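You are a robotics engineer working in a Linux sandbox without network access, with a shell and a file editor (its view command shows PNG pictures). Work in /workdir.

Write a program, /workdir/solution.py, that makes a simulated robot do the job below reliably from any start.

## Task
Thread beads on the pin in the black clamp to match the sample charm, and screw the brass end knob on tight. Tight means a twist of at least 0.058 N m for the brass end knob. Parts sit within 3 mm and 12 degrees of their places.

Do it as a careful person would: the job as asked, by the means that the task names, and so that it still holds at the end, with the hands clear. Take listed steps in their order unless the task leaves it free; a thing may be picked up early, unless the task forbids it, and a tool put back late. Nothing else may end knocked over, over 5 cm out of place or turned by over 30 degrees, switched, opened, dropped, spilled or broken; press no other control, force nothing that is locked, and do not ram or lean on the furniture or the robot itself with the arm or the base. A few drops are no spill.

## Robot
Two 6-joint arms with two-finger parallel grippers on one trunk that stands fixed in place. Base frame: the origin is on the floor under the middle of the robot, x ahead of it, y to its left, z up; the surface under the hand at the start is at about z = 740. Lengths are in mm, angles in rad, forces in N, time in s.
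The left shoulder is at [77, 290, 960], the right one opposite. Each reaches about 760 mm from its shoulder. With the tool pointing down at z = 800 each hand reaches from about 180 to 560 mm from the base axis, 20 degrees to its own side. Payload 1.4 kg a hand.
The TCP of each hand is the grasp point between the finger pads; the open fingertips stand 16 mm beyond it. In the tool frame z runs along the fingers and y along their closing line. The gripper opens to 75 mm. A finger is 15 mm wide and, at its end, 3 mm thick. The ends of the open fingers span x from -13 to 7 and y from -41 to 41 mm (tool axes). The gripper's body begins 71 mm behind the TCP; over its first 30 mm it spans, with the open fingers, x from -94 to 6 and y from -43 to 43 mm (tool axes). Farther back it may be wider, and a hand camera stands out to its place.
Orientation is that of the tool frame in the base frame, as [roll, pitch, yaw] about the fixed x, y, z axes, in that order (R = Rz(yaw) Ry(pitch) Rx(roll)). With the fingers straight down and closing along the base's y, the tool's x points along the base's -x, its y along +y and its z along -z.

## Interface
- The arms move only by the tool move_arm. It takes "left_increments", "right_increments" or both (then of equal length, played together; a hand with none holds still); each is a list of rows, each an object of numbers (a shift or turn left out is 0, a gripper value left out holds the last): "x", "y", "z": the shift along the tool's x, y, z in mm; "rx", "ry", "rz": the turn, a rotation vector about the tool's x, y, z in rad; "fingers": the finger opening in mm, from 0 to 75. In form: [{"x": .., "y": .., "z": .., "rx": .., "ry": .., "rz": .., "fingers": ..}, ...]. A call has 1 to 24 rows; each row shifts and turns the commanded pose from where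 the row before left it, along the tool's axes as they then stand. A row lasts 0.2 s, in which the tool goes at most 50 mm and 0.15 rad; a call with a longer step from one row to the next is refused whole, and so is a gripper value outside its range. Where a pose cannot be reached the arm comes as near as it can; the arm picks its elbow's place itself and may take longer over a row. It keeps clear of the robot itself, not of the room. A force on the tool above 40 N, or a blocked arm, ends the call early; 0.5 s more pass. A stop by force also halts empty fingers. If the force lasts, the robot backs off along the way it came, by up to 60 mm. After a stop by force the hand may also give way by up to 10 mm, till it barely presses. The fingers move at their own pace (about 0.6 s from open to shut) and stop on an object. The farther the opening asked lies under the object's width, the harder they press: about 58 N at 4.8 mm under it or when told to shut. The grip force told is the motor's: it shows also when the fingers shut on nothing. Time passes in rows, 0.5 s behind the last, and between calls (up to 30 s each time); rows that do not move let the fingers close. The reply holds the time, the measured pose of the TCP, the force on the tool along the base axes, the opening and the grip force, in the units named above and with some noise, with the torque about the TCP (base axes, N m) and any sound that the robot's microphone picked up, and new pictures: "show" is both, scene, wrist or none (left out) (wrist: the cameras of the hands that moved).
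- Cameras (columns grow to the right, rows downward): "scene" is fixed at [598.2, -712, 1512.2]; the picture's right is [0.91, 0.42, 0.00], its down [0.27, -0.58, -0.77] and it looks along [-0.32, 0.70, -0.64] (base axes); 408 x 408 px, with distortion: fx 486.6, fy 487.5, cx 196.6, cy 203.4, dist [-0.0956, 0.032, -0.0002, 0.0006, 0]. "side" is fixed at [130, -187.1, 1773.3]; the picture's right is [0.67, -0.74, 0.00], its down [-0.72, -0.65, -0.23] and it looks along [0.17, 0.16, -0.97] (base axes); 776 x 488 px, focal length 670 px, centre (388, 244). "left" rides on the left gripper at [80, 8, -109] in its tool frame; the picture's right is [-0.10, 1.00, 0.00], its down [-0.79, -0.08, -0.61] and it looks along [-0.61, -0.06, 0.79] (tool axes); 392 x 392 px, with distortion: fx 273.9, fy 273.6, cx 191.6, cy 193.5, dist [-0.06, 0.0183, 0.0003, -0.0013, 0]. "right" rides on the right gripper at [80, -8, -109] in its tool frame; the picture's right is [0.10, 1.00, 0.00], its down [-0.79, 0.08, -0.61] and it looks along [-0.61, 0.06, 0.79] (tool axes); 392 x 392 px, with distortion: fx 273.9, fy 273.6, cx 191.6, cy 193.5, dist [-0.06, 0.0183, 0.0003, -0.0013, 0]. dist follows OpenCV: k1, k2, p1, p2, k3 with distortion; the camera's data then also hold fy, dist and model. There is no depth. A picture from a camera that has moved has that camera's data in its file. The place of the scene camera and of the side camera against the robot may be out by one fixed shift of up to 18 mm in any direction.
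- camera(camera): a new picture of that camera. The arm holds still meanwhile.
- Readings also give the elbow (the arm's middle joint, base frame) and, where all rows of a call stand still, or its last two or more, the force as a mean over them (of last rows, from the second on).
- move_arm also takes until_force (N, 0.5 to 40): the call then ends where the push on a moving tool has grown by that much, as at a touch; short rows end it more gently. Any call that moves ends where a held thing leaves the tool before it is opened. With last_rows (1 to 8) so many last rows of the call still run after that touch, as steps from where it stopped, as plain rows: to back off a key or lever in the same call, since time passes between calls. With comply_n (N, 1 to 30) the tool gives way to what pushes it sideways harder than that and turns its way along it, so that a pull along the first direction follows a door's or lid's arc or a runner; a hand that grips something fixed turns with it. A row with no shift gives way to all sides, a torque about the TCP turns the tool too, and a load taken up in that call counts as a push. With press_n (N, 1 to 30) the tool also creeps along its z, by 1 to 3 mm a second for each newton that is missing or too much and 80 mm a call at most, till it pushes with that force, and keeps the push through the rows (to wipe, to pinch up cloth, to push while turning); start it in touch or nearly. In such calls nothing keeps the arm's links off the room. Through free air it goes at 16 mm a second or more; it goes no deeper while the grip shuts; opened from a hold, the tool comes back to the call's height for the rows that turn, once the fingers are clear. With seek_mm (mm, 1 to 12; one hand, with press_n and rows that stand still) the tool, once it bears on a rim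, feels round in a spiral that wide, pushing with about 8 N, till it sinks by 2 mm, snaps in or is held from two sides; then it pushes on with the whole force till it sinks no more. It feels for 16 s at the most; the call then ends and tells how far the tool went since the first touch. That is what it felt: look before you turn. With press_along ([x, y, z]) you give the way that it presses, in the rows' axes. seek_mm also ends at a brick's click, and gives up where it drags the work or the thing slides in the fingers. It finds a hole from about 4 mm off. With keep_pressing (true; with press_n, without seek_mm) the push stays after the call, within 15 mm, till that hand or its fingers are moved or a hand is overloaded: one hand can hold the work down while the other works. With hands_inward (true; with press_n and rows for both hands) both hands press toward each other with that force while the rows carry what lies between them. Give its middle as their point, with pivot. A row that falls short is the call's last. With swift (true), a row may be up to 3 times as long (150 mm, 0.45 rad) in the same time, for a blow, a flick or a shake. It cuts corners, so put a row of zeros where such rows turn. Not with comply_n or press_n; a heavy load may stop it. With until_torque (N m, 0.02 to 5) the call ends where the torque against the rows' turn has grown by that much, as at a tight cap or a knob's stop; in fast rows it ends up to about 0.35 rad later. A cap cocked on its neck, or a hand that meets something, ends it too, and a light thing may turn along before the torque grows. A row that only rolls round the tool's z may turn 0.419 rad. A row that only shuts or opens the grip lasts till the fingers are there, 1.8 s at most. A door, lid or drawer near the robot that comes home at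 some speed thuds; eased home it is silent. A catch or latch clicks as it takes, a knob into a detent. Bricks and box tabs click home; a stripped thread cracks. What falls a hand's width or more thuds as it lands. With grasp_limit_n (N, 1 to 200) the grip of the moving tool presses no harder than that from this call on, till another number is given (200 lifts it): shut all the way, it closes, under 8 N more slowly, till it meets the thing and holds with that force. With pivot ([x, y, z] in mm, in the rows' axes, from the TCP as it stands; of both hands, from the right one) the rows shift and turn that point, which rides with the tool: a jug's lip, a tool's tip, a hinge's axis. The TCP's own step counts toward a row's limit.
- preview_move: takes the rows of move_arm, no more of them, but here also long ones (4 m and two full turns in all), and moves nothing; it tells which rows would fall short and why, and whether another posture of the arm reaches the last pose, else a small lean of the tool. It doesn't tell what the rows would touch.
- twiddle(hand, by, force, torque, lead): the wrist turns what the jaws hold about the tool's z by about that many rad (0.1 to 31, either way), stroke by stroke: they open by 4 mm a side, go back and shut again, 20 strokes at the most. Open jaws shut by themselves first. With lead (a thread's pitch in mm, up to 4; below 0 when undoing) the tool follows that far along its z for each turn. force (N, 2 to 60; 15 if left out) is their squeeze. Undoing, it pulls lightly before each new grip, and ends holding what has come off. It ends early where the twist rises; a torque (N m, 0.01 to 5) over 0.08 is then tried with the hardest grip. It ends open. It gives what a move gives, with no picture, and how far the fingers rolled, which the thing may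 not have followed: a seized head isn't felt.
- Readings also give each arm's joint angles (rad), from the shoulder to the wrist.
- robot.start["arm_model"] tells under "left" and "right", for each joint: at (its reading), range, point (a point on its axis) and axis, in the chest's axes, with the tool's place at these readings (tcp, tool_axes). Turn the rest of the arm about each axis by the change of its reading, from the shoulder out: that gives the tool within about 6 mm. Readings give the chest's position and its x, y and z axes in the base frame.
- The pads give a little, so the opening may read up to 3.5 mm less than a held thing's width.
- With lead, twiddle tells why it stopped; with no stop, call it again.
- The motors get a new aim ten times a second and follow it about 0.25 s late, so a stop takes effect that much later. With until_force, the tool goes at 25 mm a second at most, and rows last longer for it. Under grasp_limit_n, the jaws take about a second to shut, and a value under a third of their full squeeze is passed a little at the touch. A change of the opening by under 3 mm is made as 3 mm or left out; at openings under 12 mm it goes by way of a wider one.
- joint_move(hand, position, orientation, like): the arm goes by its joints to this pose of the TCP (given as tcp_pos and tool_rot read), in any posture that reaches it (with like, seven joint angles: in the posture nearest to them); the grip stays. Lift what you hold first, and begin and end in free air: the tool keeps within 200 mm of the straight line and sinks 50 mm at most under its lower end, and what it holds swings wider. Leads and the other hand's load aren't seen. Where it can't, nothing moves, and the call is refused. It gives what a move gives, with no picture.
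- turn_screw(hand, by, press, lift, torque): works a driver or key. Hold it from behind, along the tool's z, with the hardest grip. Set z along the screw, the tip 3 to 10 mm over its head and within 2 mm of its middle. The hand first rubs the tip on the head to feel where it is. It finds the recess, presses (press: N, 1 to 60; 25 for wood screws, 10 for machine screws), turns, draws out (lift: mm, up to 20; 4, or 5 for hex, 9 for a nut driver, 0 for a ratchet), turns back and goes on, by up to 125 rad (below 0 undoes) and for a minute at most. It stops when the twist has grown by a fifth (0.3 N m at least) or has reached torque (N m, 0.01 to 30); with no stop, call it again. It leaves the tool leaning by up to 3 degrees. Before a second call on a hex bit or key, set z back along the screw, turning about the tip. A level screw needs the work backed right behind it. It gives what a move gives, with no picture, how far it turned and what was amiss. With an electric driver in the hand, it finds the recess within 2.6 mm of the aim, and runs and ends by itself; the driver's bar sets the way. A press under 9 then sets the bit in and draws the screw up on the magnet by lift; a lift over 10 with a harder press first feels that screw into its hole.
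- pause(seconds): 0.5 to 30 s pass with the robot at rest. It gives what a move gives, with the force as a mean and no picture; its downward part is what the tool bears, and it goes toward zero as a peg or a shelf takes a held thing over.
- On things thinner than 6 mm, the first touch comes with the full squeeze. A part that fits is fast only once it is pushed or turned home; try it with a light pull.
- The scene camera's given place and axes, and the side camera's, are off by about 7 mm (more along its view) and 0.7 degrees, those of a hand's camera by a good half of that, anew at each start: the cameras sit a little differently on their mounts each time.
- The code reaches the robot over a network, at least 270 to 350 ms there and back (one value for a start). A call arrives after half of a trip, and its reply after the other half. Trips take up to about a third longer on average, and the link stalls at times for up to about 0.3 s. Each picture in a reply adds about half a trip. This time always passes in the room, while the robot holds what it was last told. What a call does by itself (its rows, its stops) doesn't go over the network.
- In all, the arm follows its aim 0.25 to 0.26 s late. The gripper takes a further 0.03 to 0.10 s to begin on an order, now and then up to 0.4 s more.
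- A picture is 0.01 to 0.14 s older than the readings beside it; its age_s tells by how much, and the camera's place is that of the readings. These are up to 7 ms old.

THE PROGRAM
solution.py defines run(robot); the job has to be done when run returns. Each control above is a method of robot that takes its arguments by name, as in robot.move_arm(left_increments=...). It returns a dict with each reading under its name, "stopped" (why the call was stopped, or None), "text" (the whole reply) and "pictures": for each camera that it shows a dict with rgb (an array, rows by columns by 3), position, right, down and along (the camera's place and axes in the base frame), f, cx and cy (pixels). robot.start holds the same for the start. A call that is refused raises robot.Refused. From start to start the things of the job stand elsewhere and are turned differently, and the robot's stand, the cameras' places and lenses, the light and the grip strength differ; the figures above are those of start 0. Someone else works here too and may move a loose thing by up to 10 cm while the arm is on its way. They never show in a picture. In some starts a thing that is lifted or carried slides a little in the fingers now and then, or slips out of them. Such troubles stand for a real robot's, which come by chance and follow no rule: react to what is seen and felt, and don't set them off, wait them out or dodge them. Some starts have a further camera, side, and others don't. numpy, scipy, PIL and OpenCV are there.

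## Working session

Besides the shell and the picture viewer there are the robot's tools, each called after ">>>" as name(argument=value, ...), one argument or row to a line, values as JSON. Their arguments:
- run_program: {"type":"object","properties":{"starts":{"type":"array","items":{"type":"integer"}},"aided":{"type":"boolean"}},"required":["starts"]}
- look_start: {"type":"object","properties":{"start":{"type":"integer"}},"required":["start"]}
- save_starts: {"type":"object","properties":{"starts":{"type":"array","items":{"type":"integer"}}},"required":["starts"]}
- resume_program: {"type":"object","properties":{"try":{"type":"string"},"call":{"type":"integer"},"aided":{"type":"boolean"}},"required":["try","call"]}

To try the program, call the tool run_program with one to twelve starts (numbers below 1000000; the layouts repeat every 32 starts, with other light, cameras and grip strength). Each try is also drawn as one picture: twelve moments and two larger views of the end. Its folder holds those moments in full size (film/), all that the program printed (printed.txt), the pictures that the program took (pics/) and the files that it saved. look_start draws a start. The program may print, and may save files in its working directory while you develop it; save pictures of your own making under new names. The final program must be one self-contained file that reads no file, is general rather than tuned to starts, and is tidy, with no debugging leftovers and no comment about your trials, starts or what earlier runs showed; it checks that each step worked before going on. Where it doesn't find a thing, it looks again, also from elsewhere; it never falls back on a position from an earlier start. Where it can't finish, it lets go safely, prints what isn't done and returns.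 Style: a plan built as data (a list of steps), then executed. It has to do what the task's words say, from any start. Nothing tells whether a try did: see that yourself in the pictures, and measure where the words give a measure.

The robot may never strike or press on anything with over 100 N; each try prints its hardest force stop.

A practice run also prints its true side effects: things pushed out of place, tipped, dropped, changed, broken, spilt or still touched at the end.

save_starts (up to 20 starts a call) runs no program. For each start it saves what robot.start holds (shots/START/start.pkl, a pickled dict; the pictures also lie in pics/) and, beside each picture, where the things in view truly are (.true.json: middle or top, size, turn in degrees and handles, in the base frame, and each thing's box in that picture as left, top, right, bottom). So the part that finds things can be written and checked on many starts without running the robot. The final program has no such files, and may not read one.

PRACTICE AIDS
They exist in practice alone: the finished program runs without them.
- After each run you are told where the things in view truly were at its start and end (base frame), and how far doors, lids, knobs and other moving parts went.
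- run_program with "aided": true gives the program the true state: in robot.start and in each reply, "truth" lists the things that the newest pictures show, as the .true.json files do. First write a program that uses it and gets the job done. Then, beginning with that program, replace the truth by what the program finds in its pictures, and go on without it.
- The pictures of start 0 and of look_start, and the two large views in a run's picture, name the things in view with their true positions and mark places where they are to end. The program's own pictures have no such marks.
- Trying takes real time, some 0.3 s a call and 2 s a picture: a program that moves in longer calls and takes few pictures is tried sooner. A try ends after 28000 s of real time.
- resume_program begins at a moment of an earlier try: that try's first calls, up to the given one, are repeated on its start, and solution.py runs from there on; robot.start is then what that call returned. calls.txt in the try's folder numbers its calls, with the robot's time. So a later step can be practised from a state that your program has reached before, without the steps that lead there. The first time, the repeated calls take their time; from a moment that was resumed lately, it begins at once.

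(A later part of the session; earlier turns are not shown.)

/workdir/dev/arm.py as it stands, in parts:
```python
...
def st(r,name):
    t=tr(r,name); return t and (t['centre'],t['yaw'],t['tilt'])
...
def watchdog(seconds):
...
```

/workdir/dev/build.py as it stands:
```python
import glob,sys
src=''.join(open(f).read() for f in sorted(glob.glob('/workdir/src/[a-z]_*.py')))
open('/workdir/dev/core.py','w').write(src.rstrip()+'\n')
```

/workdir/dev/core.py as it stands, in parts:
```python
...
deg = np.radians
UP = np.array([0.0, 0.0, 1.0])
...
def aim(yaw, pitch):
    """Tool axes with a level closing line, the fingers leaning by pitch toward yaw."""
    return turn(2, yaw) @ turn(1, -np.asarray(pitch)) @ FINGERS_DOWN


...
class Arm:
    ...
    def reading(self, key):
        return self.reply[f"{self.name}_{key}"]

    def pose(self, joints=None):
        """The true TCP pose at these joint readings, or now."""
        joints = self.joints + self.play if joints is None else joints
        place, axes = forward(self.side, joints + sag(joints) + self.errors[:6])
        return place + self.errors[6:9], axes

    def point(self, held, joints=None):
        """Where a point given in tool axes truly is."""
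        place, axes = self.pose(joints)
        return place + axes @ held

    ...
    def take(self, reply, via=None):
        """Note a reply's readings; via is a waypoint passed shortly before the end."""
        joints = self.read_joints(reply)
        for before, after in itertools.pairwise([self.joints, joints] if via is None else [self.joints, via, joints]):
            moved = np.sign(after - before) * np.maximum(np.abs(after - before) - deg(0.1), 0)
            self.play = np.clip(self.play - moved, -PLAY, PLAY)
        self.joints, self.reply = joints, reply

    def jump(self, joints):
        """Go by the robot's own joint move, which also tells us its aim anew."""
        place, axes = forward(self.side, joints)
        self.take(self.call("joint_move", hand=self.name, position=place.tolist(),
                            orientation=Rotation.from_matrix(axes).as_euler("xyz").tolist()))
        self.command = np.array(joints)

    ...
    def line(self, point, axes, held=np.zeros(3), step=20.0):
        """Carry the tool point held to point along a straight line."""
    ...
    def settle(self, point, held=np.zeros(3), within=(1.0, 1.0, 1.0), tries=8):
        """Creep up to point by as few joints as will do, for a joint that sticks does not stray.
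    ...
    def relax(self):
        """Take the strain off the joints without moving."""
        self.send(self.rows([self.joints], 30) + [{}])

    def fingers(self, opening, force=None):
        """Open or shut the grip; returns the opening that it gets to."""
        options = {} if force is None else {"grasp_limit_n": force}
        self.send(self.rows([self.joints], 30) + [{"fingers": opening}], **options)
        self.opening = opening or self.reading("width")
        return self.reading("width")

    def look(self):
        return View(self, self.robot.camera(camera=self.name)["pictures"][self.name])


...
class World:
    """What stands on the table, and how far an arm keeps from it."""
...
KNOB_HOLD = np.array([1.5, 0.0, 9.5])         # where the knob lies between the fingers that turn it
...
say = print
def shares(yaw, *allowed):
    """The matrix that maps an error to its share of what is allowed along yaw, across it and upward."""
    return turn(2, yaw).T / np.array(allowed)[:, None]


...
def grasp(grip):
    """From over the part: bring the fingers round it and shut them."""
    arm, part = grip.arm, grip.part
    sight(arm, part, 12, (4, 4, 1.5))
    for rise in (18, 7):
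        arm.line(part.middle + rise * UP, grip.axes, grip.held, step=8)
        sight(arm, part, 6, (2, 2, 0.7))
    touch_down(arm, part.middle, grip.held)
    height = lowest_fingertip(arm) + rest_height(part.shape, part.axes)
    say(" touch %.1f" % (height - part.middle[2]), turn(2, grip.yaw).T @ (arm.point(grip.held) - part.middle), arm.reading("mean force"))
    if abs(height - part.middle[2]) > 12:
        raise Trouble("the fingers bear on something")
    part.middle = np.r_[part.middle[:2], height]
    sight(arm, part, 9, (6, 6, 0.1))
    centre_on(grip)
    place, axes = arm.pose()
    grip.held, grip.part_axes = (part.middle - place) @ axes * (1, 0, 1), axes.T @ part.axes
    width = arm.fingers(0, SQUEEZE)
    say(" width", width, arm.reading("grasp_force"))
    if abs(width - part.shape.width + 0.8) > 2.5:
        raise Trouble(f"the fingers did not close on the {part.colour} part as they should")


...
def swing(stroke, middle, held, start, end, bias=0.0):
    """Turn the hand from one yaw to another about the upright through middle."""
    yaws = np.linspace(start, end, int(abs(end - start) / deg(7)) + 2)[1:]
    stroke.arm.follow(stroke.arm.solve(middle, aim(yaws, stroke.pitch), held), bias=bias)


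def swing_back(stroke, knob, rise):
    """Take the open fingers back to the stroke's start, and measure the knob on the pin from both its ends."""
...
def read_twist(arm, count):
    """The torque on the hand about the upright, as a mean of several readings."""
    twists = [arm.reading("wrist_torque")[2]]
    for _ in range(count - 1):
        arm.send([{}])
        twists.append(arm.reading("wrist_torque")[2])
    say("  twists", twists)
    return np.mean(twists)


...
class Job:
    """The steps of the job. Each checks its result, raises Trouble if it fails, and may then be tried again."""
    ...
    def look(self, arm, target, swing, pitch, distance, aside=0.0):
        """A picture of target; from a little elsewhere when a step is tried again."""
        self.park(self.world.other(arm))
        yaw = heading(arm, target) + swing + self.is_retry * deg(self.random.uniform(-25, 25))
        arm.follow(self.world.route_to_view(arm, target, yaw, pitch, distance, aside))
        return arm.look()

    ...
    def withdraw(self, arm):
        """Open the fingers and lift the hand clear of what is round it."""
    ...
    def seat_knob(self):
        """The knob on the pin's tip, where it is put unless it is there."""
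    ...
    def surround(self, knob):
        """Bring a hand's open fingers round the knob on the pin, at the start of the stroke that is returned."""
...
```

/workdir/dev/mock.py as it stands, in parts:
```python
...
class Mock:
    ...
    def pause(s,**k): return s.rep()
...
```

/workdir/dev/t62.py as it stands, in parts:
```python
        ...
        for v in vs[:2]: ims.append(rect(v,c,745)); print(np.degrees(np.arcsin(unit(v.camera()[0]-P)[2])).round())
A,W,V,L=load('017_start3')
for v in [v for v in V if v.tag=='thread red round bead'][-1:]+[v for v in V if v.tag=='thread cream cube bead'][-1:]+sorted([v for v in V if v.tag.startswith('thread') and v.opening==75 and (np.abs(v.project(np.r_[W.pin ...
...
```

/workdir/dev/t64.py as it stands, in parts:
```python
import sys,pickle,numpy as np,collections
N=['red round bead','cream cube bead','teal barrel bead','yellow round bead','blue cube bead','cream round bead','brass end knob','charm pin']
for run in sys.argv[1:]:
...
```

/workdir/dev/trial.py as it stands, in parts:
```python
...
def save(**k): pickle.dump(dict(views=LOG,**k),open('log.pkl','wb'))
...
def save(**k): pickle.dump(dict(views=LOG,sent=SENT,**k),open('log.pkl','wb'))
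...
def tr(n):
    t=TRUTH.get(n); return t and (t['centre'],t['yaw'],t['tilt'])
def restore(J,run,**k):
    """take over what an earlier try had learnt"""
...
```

View /workdir/dev/m.png

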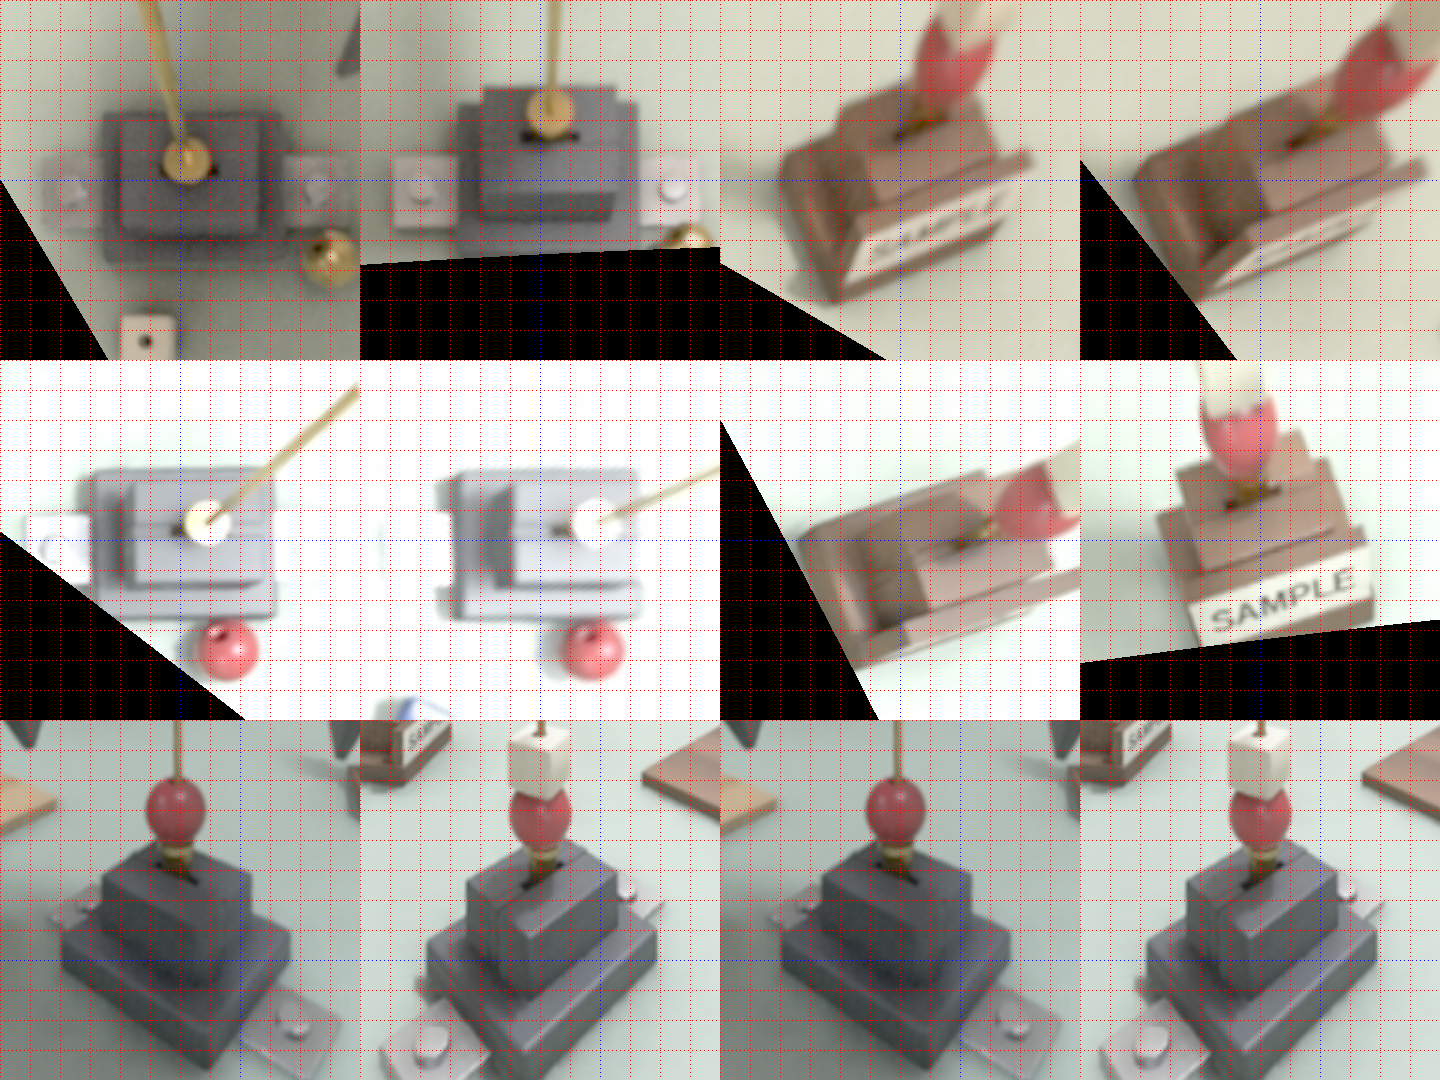

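```bash
cd /workdir; cat > solution.py <<'E'
import sys; sys.path.insert(0,'/workdir/dev')
from trial import *
from core import deg, UP, KNOB_HOLD, aim
n='brass end knob'; b='cream round bead'
TOT=[0,None]
def total():
    y=tr(n)[1]
    if TOT[1] is not None: TOT[0]+=(TOT[1]-y+170)%360-170
    TOT[1]=y; return TOT[0]
def run(robot):
    watchdog(2400); J=C.Job(robot); W=J.world
    try:
        P=restore(J,'017_start3'); W.stack_top=892.5; P[n].yellowness=0.5; W.bare_spots=np.array([[300.,-270],[560,-200]])
        C.World.find_parts=lambda *a:None
        knob=J.seat_knob(); st=J.surround(knob); arm=st.arm; total()
        say('stroke',arm.name,np.degrees([st.pitch,st.start,st.end]))
        C.swing(st,knob.middle,KNOB_HOLD,st.start,st.end); C.swing_back(st,knob,0); spot=knob.middle.copy(); at=[st.start]
        def probe(name,squeeze,steps,bias=0.0,rise=1.5,shift=(0,0,0),y0=None,look=True):
            y0=st.start if y0 is None else y0; mid=spot.copy(); mid[2]-=min(total(),2260)/720
            if abs(at[0]-y0)>0.01: C.swing(st,mid+rise*UP,KNOB_HOLD,at[0],y0)
            arm.settle(mid+rise*UP,KNOB_HOLD,C.shares(y0,1.5,1.2,0.9)); place,axes=arm.pose(); held=(mid-place)@axes*(1,0,1)
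            w=arm.fingers(0,squeeze); c=arm.point(held)+shift; y=y0; out=[]
            for s in steps:
                C.swing(st,c,held,y,y-deg(s),bias); y-=deg(s); tw=arm.reading('wrist_torque')[2]; fz=arm.reading('mean force')[2]
                if look: arm.look()
                out.append('%d:%d/%d b%d z%.1f f%.1f'%(np.degrees(y0-y).round(),total(),round(100*tw),tr(b)[1],(arm.point(held)-mid)[2],fz))
            w2=arm.reading('width'); arm.fingers(C.KNOB_OPENING); arm.look(); at[0]=y
            say('PROBE',name,squeeze,'w%.1f %.1f h%.1f |'%(w,w2,held[2]),' | '.join(out),'->',total())
        for i in range(24):
            if total()>2075: break
            probe('free',20,[min(120,max(2110-total(),20))],look=False)
        probe('seat',20,[40,40,20,10]); probe('seat',20,[10]*8); probe('again',20,[5,5,10,20])
        probe('undo',20,[-4]*5+[-10,-20],y0=st.start-deg(60)); probe('redo',20,[10]*7)
        probe('light',8,[15,15,30,50]); probe('light again',8,[110])
        down=deg(np.array([0,1.2,0.6,0,0,0]))
        probe('down',20,[15,15,30,50],bias=down,rise=3); probe('plain',20,[15,30,60])
        probe('down light',8,[15,15,30,50],bias=down,rise=3); probe('plain',20,[15,30,60])
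        probe('side',20,[15,30,60],shift=(6,0,0)); probe('plain',20,[15,30,60])
        probe('low',20,[15,30,60],rise=-2.5); probe('plain',20,[15,30,60])
        for _ in range(3): arm.take(robot.pause(seconds=30))
        probe('rested',8,[15,30,60]); probe('plain',20,[15,30,60])
        probe('hard',58,[10,10,20,30]); probe('plain',20,[15,30,60])
        probe('undo',20,[-4]*5+[-10,-20],y0=st.start-deg(60))
        mid=spot-2.5*UP; y=(st.start+st.end)/2; C.swing(st,mid+3*UP,KNOB_HOLD,at[0],y); arm.line(mid+3*UP,aim(y,0),np.array([0,0,9.5])); 
        for k in range(2):
            arm.settle(mid,np.array([0,0,9.5])); arm.relax(); r=robot.twiddle(hand=arm.name,by=4,force=20,torque=0.07,lead=0.5); arm.take(r); arm.jump(arm.joints); arm.look()
            say('TWIDDLE',total(),[l for l in r['text'].split('\n') if not l.startswith(('left','right_j','right_e','chest'))])
        J.withdraw(arm)
    except BaseException as e: say(traceback.format_exc()); print(repr(e))
    save(pin=W.pin,sample=W.sample,boards=W.boards,truth=TRUTH)
E
```

```text
(no output)
```

>>> resume_program(
  try="017_start3",
  call=641,
  aided=true,
)

```text
start 3: the program ran to its end; ended at 2386 s after 700 calls; force stops 0; side effects: none; picture: runs/021_start3/film.png
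truly, at the start (base frame, mm): red round bead middle [327.0, -259.0, 749.0], turned -148.0 degrees; cream cube bead middle [419.0, 44.0, 748.0], turned 28.0 degrees; teal barrel bead middle [430.0, -285.0, 751.0], turned -140.0 degrees; yellow round bead middle [339.0, -72.0, 749.0], turned -178.0 degrees; blue cube bead middle [343.0, 40.0, 748.0], turned -146.0 degrees; cream round bead middle [532.0, -92.0, 749.0], turned -48.0 degrees; brass end knob middle [583.0, -273.0, 748.0], turned 19.0 degrees; blue barrel bead middle [435.0, -171.0, 759.0], turned -90.0 degrees; dark bead board middle [435.0, -195.0, 747.0], turned -90.0 degrees; red cube bead middle [387.0, 111.0, 756.0], turned -90.0 degrees; pale bead board middle [435.0, 135.0, 747.0], turned -90.0 degrees; teal round bead middle [435.0, 111.0, 757.0], turned -90.0 degrees; charm pin middle [465.0, -30.0, 826.0], turned -90.0 degrees; bearing cap middle [495.0, -492.0, 754.0], turned -90.0 degrees; bearing cap middle [495.0, -537.0, 754.0], turned -90.0 degrees; sample charm middle [630.0, -62.0, 825.0], turned -59.0 degrees
truly, at the end (base frame, mm): red round bead middle [466.0, -30.0, 791.0], turned 105.0 degrees; cream cube bead middle [466.0, -30.0, 809.0], turned -119.0 degrees; teal barrel bead middle [465.0, -30.0, 828.0], turned 134.0 degrees; yellow round bead middle [466.0, -29.0, 848.0], turned 31.0 degrees; blue cube bead middle [465.0, -31.0, 866.0], turned -14.0 degrees; cream round bead middle [465.0, -30.0, 883.0], turned -3.0 degrees; brass end knob middle [465.0, -30.0, 901.0], turned 48.0 degrees; charm pin middle [465.0, -30.0, 826.0], turned -91.0 degrees; blue barrel bead middle [435.0, -171.0, 759.0], turned -90.0 degrees; teal round bead middle [435.0, 111.0, 757.0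], turned -90.0 degrees; sample charm middle [630.0, -62.0, 825.0], turned -59.0 degrees; red cube bead middle [387.0, 111.0, 756.0], turned -90.0 degrees; dark bead board middle [435.0, -195.0, 747.0], turned -90.0 degrees; pale bead board middle [435.0, 135.0, 747.0], turned -90.0 degrees
KeyboardInterrupt('watchdog')
```

```bash
cd /workdir; grep -E "PROBE|TWIDDLE|stroke|Error|SOUND" runs/021_start3/say.txt | tail -n 28 | cut -c1-420; tail -8 runs/021_start3/say.txt | cut -c1-200; ls runs/021_start3/pics | head -3; stat -c '%y' runs/021_start3/solution.py runs/021_start3/say.txt;  ls -l --time-style=full-iso runs/021_start3/pics | sed -n '2,3p;20p' 
```

```text
PROBE free 20 w16.3 16.3 h11.4 | 120:1075/8 b-21 z1.7 f0.4 -> 1193.0
PROBE free 20 w16.0 16.0 h11.3 | 120:1193/7 b-21 z1.6 f-3.0 -> 1313.0
PROBE free 20 w16.0 16.0 h11.1 | 120:1313/6 b-21 z0.6 f0.5 -> 1433.0
PROBE free 20 w16.3 16.3 h10.6 | 120:1433/3 b-21 z-1.5 f-0.0 -> 1552.0
PROBE free 20 w16.0 16.0 h10.5 | 120:1552/5 b-21 z-0.8 f-2.8 -> 1669.0
PROBE free 20 w16.3 16.3 h10.5 | 120:1669/7 b-22 z-2.1 f0.0 -> 1788.0
PROBE free 20 w16.3 16.3 h8.3 | 120:1788/7 b-22 z-0.9 f-0.1 -> 1908.0
PROBE free 20 w15.6 15.6 h7.4 | 120:1908/7 b-93 z0.3 f0.0 -> 2027.0
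PROBE free 20 w16.0 16.0 h11.5 | 83:2027/8 b-116 z-2.8 f-0.1 -> 2110.0
PROBE seat 20 w16.3 16.0 h10.6 | 40:2152/8 b-121 z-0.5 f3.1 | 80:2192/16 b-122 z-0.9 f-0.3 | 100:2209/15 b-122 z-0.4 f0.1 | 110:2209/12 b-122 z-0.1 f0.0 -> 2208.0
PROBE seat 20 w16.0 15.6 h10.8 | 10:2217/17 b-122 z-1.6 f2.3 | 20:2218/16 b-122 z-1.7 f3.0 | 30:2219/13 b-122 z-1.8 f2.7 | 40:2219/11 b-122 z-1.7 f2.0 | 50:2224/12 b-123 z-1.9 f2.6 | 60:2232/18 b-123 z-1.8 f0.6 | 70:2242/21 b-124 z-1.6 f-0.3 | 80:2250/23 b-124 z-1.7 f0.1 -> 2250.0
PROBE again 20 w16.3 16.0 h13.8 | 5:2251/16 b-123 z-2.9 f-0.1 | 10:2252/17 b-124 z-3.1 f3.6 | 20:2252/13 b-123 z-3.2 f3.3 | 40:2255/20 b-124 z-3.2 f2.6 -> 2254.0
PROBE undo 20 w16.0 15.6 h11.9 | -4:2251/-16 b-120 z0.1 f-0.1 | -8:2250/-16 b-120 z0.2 f0.4 | -12:2249/-16 b-120 z0.3 f-0.1 | -16:2248/-17 b-120 z0.3 f-0.0 | -20:2247/-15 b-120 z0.3 f0.0 | -30:2247/-13 b-120 z0.5 f-0.0 | -50:2238/-19 b-119 z0.5 f-0.3 -> 2241.0
PROBE redo 20 w16.7 16.3 h8.7 | 10:2252/10 b-133 z-2.9 f2.7 | 20:2262/12 b-143 z-2.7 f1.8 | 30:2272/12 b-153 z-3.0 f2.9 | 40:2282/12 b-163 z-2.9 f3.2 | 50:2292/10 b-173 z-3.0 f1.0 | 60:2301/12 b177 z-3.1 f1.5 | 70:2312/6 b167 z-3.2 f-0.3 -> 2312.0
PROBE light 8 w17.5 16.7 h9.0 | 15:2315/9 b164 z-3.6 f2.2 | 30:2330/8 b160 z-3.9 f3.3 | 60:2359/11 b138 z-3.9 f1.6 | 110:2408/7 b129 z-2.8 f0.1 -> 2407.0
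PROBE light again 8 w16.0 16.3 h10.8 | 110:2409/14 b128 z-0.2 f0.0 -> 2408.0
PROBE down 20 w16.0 16.0 h8.1 | 15:2422/10 b127 z-2.4 f5.6 | 30:2437/8 b122 z-2.2 f5.5 | 60:2467/10 b100 z-2.6 f4.6 | 110:2516/12 b88 z-2.3 f0.5 -> 2516.0
PROBE plain 20 w16.3 16.0 h7.9 | 15:2522/10 b87 z-1.3 f2.6 | 45:2550/7 b84 z-1.6 f2.7 | 105:2555/11 b83 z-0.6 f-0.2 -> 2554.0
PROBE down light 8 w16.0 16.3 h9.6 | 15:2554/8 b83 z-2.4 f5.4 | 30:2556/13 b82 z-3.9 f5.2 | 60:2555/13 b82 z-4.5 f2.8 | 110:2555/12 b80 z-4.1 f0.1 -> 2554.0
PROBE plain 20 w16.3 16.0 h7.1 | 15:2556/9 b78 z-1.0 f2.8 | 45:2556/17 b77 z-1.7 f2.3 | 105:2556/9 b76 z-1.1 f0.2 -> 2555.0
PROBE side 20 w16.0 14.8 h10.1 | 15:2555/8 b77 z-0.6 f3.6 | 45:2555/15 b76 z-0.6 f3.0 | 105:2556/9 b76 z1.3 f-0.3 -> 2553.0
PROBE plain 20 w16.3 14.8 h10.6 | 15:2555/11 b76 z-0.7 f3.2 | 45:2555/11 b76 z-1.0 f2.6 | 105:2555/14 b76 z-0.2 f0.1 -> 2554.0
PROBE low 20 w17.9 16.0 h5.6 | 15:2555/11 b58 z-3.1 f2.9 | 45:2555/10 b28 z-3.5 f1.9 | 105:2556/13 b-4 z0.5 f-1.8 -> 2554.0
PROBE plain 20 w16.3 16.0 h11.4 | 15:2555/8 b-4 z-1.0 f2.5 | 45:2556/15 b-5 z-1.7 f2.1 | 105:2556/10 b-4 z-1.0 f-0.2 -> 2555.0
PROBE rested 8 w16.3 16.0 h10.1 | 15:2555/12 b-4 z-1.2 f3.1 | 45:2555/12 b-4 z-1.9 f1.7 | 105:2555/11 b-4 z0.1 f0.2 -> 2554.0
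PROBE plain 20 w16.0 16.0 h9.8 | 15:2556/14 b-4 z0.0 f3.1 | 45:2556/15 b-4 z-0.1 f2.7 | 105:2555/8 b-4 z0.2 f0.1 -> 2555.0
PROBE hard 58 w15.6 15.2 h10.0 | 10:2557/31 b-6 z-0.3 f3.1 | 20:2557/25 b-5 z-0.3 f1.3 | 40:2558/49 b-7 z-0.4 f3.3 | 70:2558/52 b-6 z-0.2 f0.1 -> 2555.0
PROBE plain 20 w16.3 16.0 h10.4 | 15:2555/6 b-4 z0.5 f3.6 | 45:2556/15 b-4 z0.3 f2.8 | 105:2556/11 b-4 z0.3 f-0.0 -> 2555.0
       ~~~~~~~~~~~~~^^^^^^^^^^^^^^^^^^^^
  File "/workdir/dev/arm.py", line 59, in soft
    def soft(*a): raise KeyboardInterrupt('watchdog')
                  ^^^^^^^^^^^^^^^^^^^^^^^^^^^^^^^^^^^
KeyboardInterrupt: watchdog

1002_right.json
1002_right.png
1015_right.json
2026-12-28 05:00:29.760434243 +0000
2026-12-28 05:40:30.697423962 +0000
-rw-r--r-- 1 agent agent    273 1970-01-01 00:00:00.000000000 +0000 1002_right.json
-rw-r--r-- 1 agent agent 188392 1970-01-01 00:00:00.000000000 +0000 1002_right.png
-rw-r--r-- 1 agent agent    272 1970-01-01 00:00:00.000000000 +0000 1070_right.json
```

```bash
cd /workdir; grep -n -E "^==|TROUBLE|SOUND|STOPPED" runs/020_start0/say.txt | cut -c1-200 | head -70
```

```text
1:== get_ready  t=0 pic=0
2:== survey  t=2 pic=0
3:== read_sample  t=82 pic=26
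6:== thread red round t=102 pic=30
7:== inspect red t=102 pic=30
9:== pick red round left [-30.  -8.] open 35 cost 1.2 t=121 pic=33 [214.27  80.67 751.12] ('red round bead', [217.0, 83.0, 749.0], -153.0, 0)
20:== set_on_pin   t=147 pic=39
21:TROUBLE thread the red round bead the right hand finds no place to look from
22:== recover  t=156 pic=39
23:== put_down  t=174 pic=39
27:== thread red round t=200 pic=40
29:== inspect red t=207 pic=42
31:== pick red round left [ 0. 16.] open 35 cost 0.1 t=220 pic=45 [450.25 270.35 748.34] ('red round bead', [452.0, 270.0, 749.0], -127.0, 0)
46:== set_on_pin   t=281 pic=53
69:== thread cream cube t=340 pic=63
70:== inspect cream t=340 pic=63
72:== inspect cream t=357 pic=66
74:== inspect cream t=375 pic=69
76:== pick cream cube right [34. 20.] open 30 cost 1.0 t=390 pic=72 [496.59 -46.51 747.34] ('cream cube bead', [498.0, -46.0, 748.0], 33.0, 0)
86:== set_on_pin   t=425 pic=78
117:== thread teal barrel t=534 pic=94
118:== inspect teal t=534 pic=94
120:== pick teal barrel right [30. 24.] open 29 cost 0.0 t=547 pic=97 [538.16 -76.83 749.19] ('teal barrel bead', [538.0, -77.0, 751.0], -58.0, 0)
134:== set_on_pin   t=613 pic=105
165:== thread gold round t=729 pic=121
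166:== inspect gold t=729 pic=121
168:== pick gold round left [-80.  32.] open 35 cost 2.2 t=749 pic=124 [573.46  92.79 746.87] ('yellow round bead', [575.0, 92.0, 749.0], 38.0, 0)
179:== set_on_pin   t=791 pic=130
202:== thread blue cube t=846 pic=140
203:== inspect blue t=846 pic=140
205:== pick blue cube left [305.  44.] open 30 cost 1.9 t=857 pic=143 [302.97  39.17 748.27] ('blue cube bead', [305.0, 41.0, 748.0], -146.0, 0)
215:== set_on_pin   t=896 pic=149
230:== thread cream round t=940 pic=157
231:== inspect cream t=940 pic=157
233:== pick cream round right [  0. -16.] open 35 cost 1.0 t=956 pic=160 [ 179.38 -130.59  749.88] ('cream round bead', [180.0, -127.0, 749.0], 121.0, 0)
245:TROUBLE thread the cream round bead the cream part is no longer where it was
246:== recover  t=1024 pic=168
247:== thread cream round t=1036 pic=168
249:== inspect cream t=1044 pic=170
251:== pick cream round right [  0. -20.] open 35 cost 0.9 t=1061 pic=173 [ 175.97 -146.11  750.43] ('cream round bead', [177.0, -142.0, 749.0], 108.0, 0)
268:== put_down  t=1121 pic=182
272:== inspect cream t=1138 pic=183
274:== pick cream round right [10. 20.] open 35 cost 0.2 t=1147 pic=186 [ 364.7  -271.73  748.19] ('cream round bead', [363.0, -270.0, 749.0], 93.0, 0)
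285:== set_on_pin   t=1194 pic=192
308:== seat_knob  t=1261 pic=202
309:== inspect gold t=1261 pic=202
312:== pick gold knob right [100.  20.] open 25 cost 4.5 t=1298 pic=209 [432.16  24.47 747.22] ('brass end knob', [435.0, 24.0, 748.0], -98.0, 0)
322:== set_on_pin   t=1349 pic=215
414:SOUND heard: thud
416:TROUBLE screw the end knob on tight the knob did not stay on the pin
417:== recover  t=1702 pic=263
418:== seat_knob  t=1711 pic=263
420:TROUBLE screw the end knob on tight the left hand finds no place to look from
421:== recover  t=1732 pic=268
422:== seat_knob  t=1741 pic=268
424:TROUBLE screw the end knob on tight the left hand finds no place to look from
425:== recover  t=1761 pic=273
426:== seat_knob  t=1770 pic=273
428:TROUBLE screw the end knob on tight the left hand finds no place to look from
429:== recover  t=1788 pic=278
430:== seat_knob  t=1797 pic=278
432:== inspect gold t=1851 pic=291
435:== pick gold knob right [98.54 48.  ] open 31 cost 3.8 t=1883 pic=298 [376.39 -69.77 748.35] ('red round bead', [390.0, -39.0, 750.0], -23.0, 90)
444:TROUBLE screw the end knob on tight the fingers did not close on the gold part as they should
445:== recover  t=1926 pic=303
```

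View /workdir/runs/020_start0/film.png

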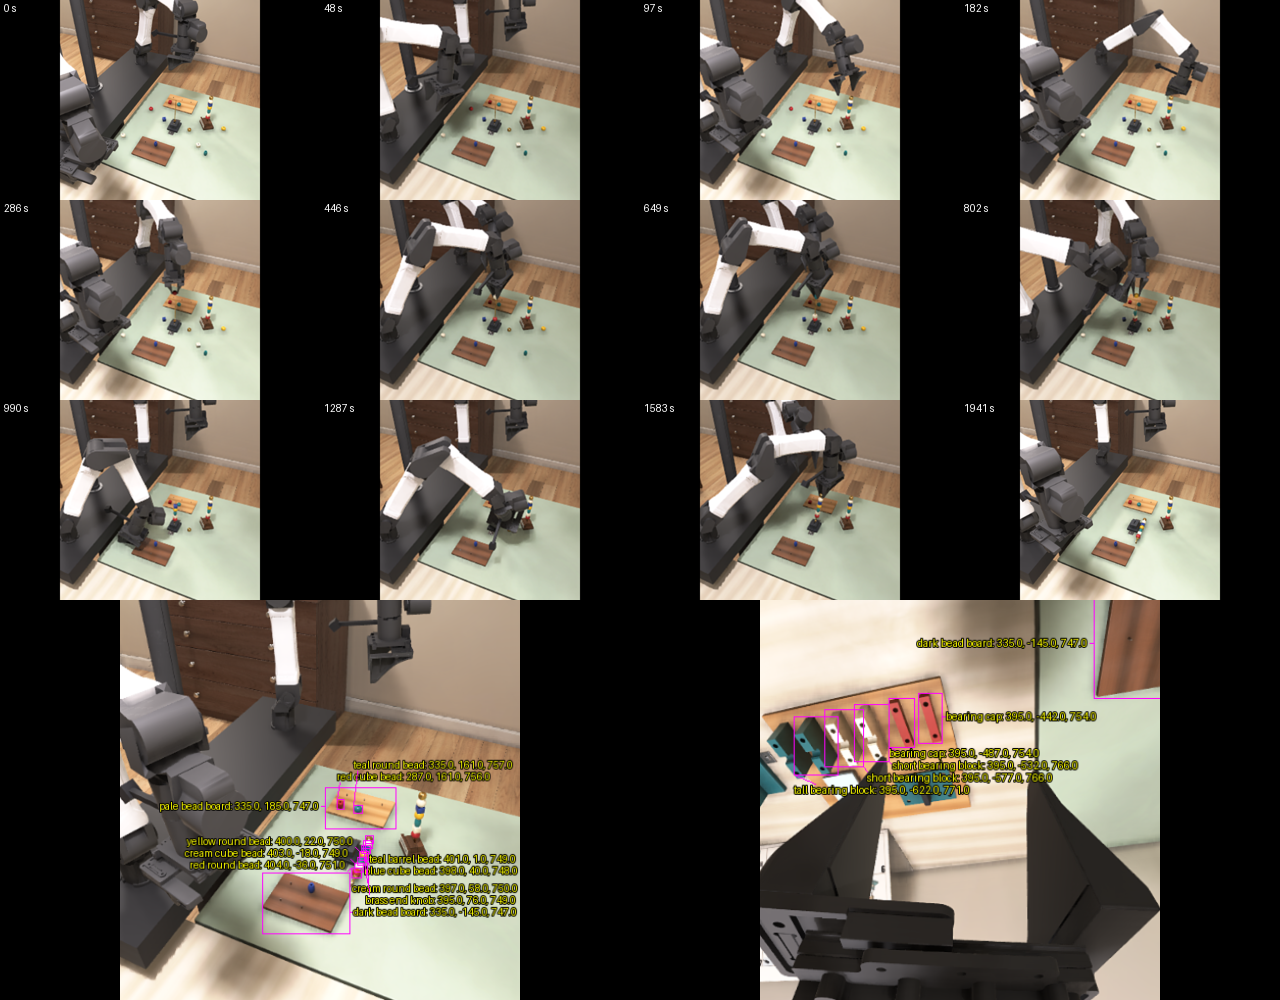

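```bash
cd /workdir; ls; ls src dev runs; wc -l src/*.py; cat dev/lint.sh; cat solution.py
```

```text
dev
pics
runs
shots
solution.py
src
start0
dev:
__pycache__
arm.py
build.py
cal1.pkl
cal1.py
cal2.py
cam.py
core.py
core_old.py
crops.py
data.py
dry.py
full.py
kin.py
kin0.py
lint.sh
m.png
m1.png
m2.png
m3.png
mock.py
mock2.py
mont.py
mp.py
off.py
stack.py
strokes.py
summ.py
summ.txt
t1.py
t10.py
t11.py
t12.py
t13.py
t14.py
t15.py
t16.py
t17.py
t18.py
t19.py
t2.py
t20.py
t21.py
t22.py
t23.py
t24.py
t25.py
t26.py
t27.py
t28.py
t29.py
t3.py
t30.py
t31.py
t32.py
t33.py
t34.py
t35.py
t36.py
t37.py
t38.py
t39.py
t4.py
t40.py
t41.py
t42.py
t43.py
t44.py
t45.py
t46.py
t47.py
t48.py
t49.py
t5.py
t50.py
t51.py
t52.py
t53.py
t54.py
t55.py
t56.py
t57.py
t58.py
t59.py
t6.py
t60.py
t61.py
t62.py
t63.py
t64.py
t7.py
t8.py
t9.py
trial.py

runs:
003_start0
004_start1
004_start9
005_start0
006_start0
007_start0
008_start0
009_start0
010_start0
011_start0
011_start1
011_start3
011_start5
012_start3
013_start0
013_start11
013_start15
013_start16
013_start18
013_start19
013_start21
013_start23
013_start25
013_start26
013_start31
013_start5
014_start12
014_start3
015_start10
015_start13
015_start20
015_start3
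016_start10
016_start20
017_start12
017_start20
017_start3
018_start3
019_start3
020_start0
020_start1
020_start11
020_start12
020_start13
020_start25
020_start3
020_start5
021_start3

src:
a_head.py
b_geom.py
c_arm.py
d_view.py
e_world.py
f_fit.py
g_plan.py
h_hand.py
k_job.py
    28 src/a_head.py
   149 src/b_geom.py
   209 src/c_arm.py
   290 src/d_view.py
   284 src/e_world.py
   348 src/f_fit.py
   187 src/g_plan.py
   248 src/h_hand.py
   341 src/k_job.py
  2084 total
cd /workdir; python dev/build.py && python -m pyflakes dev/core.py 2>/dev/null || python -c "import sys; sys.path.insert(0,'dev'); import core"
import sys; sys.path.insert(0,'/workdir/dev')
from trial import *
from core import deg, UP, KNOB_HOLD, aim
n='brass end knob'; b='cream round bead'
TOT=[0,None]
def total():
    y=tr(n)[1]
    if TOT[1] is not None: TOT[0]+=(TOT[1]-y+170)%360-170
    TOT[1]=y; return TOT[0]
def run(robot):
    watchdog(2400); J=C.Job(robot); W=J.world
    try:
        P=restore(J,'017_start3'); W.stack_top=892.5; P[n].yellowness=0.5; W.bare_spots=np.array([[300.,-270],[560,-200]])
        C.World.find_parts=lambda *a:None
        knob=J.seat_knob(); st=J.surround(knob); arm=st.arm; total()
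        say('stroke',arm.name,np.degrees([st.pitch,st.start,st.end]))
        C.swing(st,knob.middle,KNOB_HOLD,st.start,st.end); C.swing_back(st,knob,0); spot=knob.middle.copy(); at=[st.start]
        def probe(name,squeeze,steps,bias=0.0,rise=1.5,shift=(0,0,0),y0=None,look=True):
            y0=st.start if y0 is None else y0; mid=spot.copy(); mid[2]-=min(total(),2260)/720
            if abs(at[0]-y0)>0.01: C.swing(st,mid+rise*UP,KNOB_HOLD,at[0],y0)
            arm.settle(mid+rise*UP,KNOB_HOLD,C.shares(y0,1.5,1.2,0.9)); place,axes=arm.pose(); held=(mid-place)@axes*(1,0,1)
            w=arm.fingers(0,squeeze); c=arm.point(held)+shift; y=y0; out=[]
            for s in steps:
                C.swing(st,c,held,y,y-deg(s),bias); y-=deg(s); tw=arm.reading('wrist_torque')[2]; fz=arm.reading('mean force')[2]
                if look: arm.look()
                out.append('%d:%d/%d b%d z%.1f f%.1f'%(np.degrees(y0-y).round(),total(),round(100*tw),tr(b)[1],(arm.point(held)-mid)[2],fz))
            w2=arm.reading('width'); arm.fingers(C.KNOB_OPENING); arm.look(); at[0]=y
            say('PROBE',name,squeeze,'w%.1f %.1f h%.1f |'%(w,w2,held[2]),' | '.join(out),'->',total())
        for i in range(24):
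            if total()>2075: break
            probe('free',20,[min(120,max(2110-total(),20))],look=False)
        probe('seat',20,[40,40,20,10]); probe('seat',20,[10]*8); probe('again',20,[5,5,10,20])
        probe('undo',20,[-4]*5+[-10,-20],y0=st.start-deg(60)); probe('redo',20,[10]*7)
        probe('light',8,[15,15,30,50]); probe('light again',8,[110])
        down=deg(np.array([0,1.2,0.6,0,0,0]))
        probe('down',20,[15,15,30,50],bias=down,rise=3); probe('plain',20,[15,30,60])
        probe('down light',8,[15,15,30,50],bias=down,rise=3); probe('plain',20,[15,30,60])
        probe('side',20,[15,30,60],shift=(6,0,0)); probe('plain',20,[15,30,60])
        probe('low',20,[15,30,60],rise=-2.5); probe('plain',20,[15,30,60])
        for _ in range(3): arm.take(robot.pause(seconds=30))
        probe('rested',8,[15,30,60]); probe('plain',20,[15,30,60])
        probe('hard',58,[10,10,20,30]); probe('plain',20,[15,30,60])
        probe('undo',20,[-4]*5+[-10,-20],y0=st.start-deg(60))
        mid=spot-2.5*UP; y=(st.start+st.end)/2; C.swing(st,mid+3*UP,KNOB_HOLD,at[0],y); arm.line(mid+3*UP,aim(y,0),np.array([0,0,9.5])); 
        for k in range(2):
            arm.settle(mid,np.array([0,0,9.5])); arm.relax(); r=robot.twiddle(hand=arm.name,by=4,force=20,torque=0.07,lead=0.5); arm.take(r); arm.jump(arm.joints); arm.look()
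            say('TWIDDLE',total(),[l for l in r['text'].split('\n') if not l.startswith(('left','right_j','right_e','chest'))])
        J.withdraw(arm)
    except BaseException as e: say(traceback.format_exc()); print(repr(e))
    save(pin=W.pin,sample=W.sample,boards=W.boards,truth=TRUTH)
```

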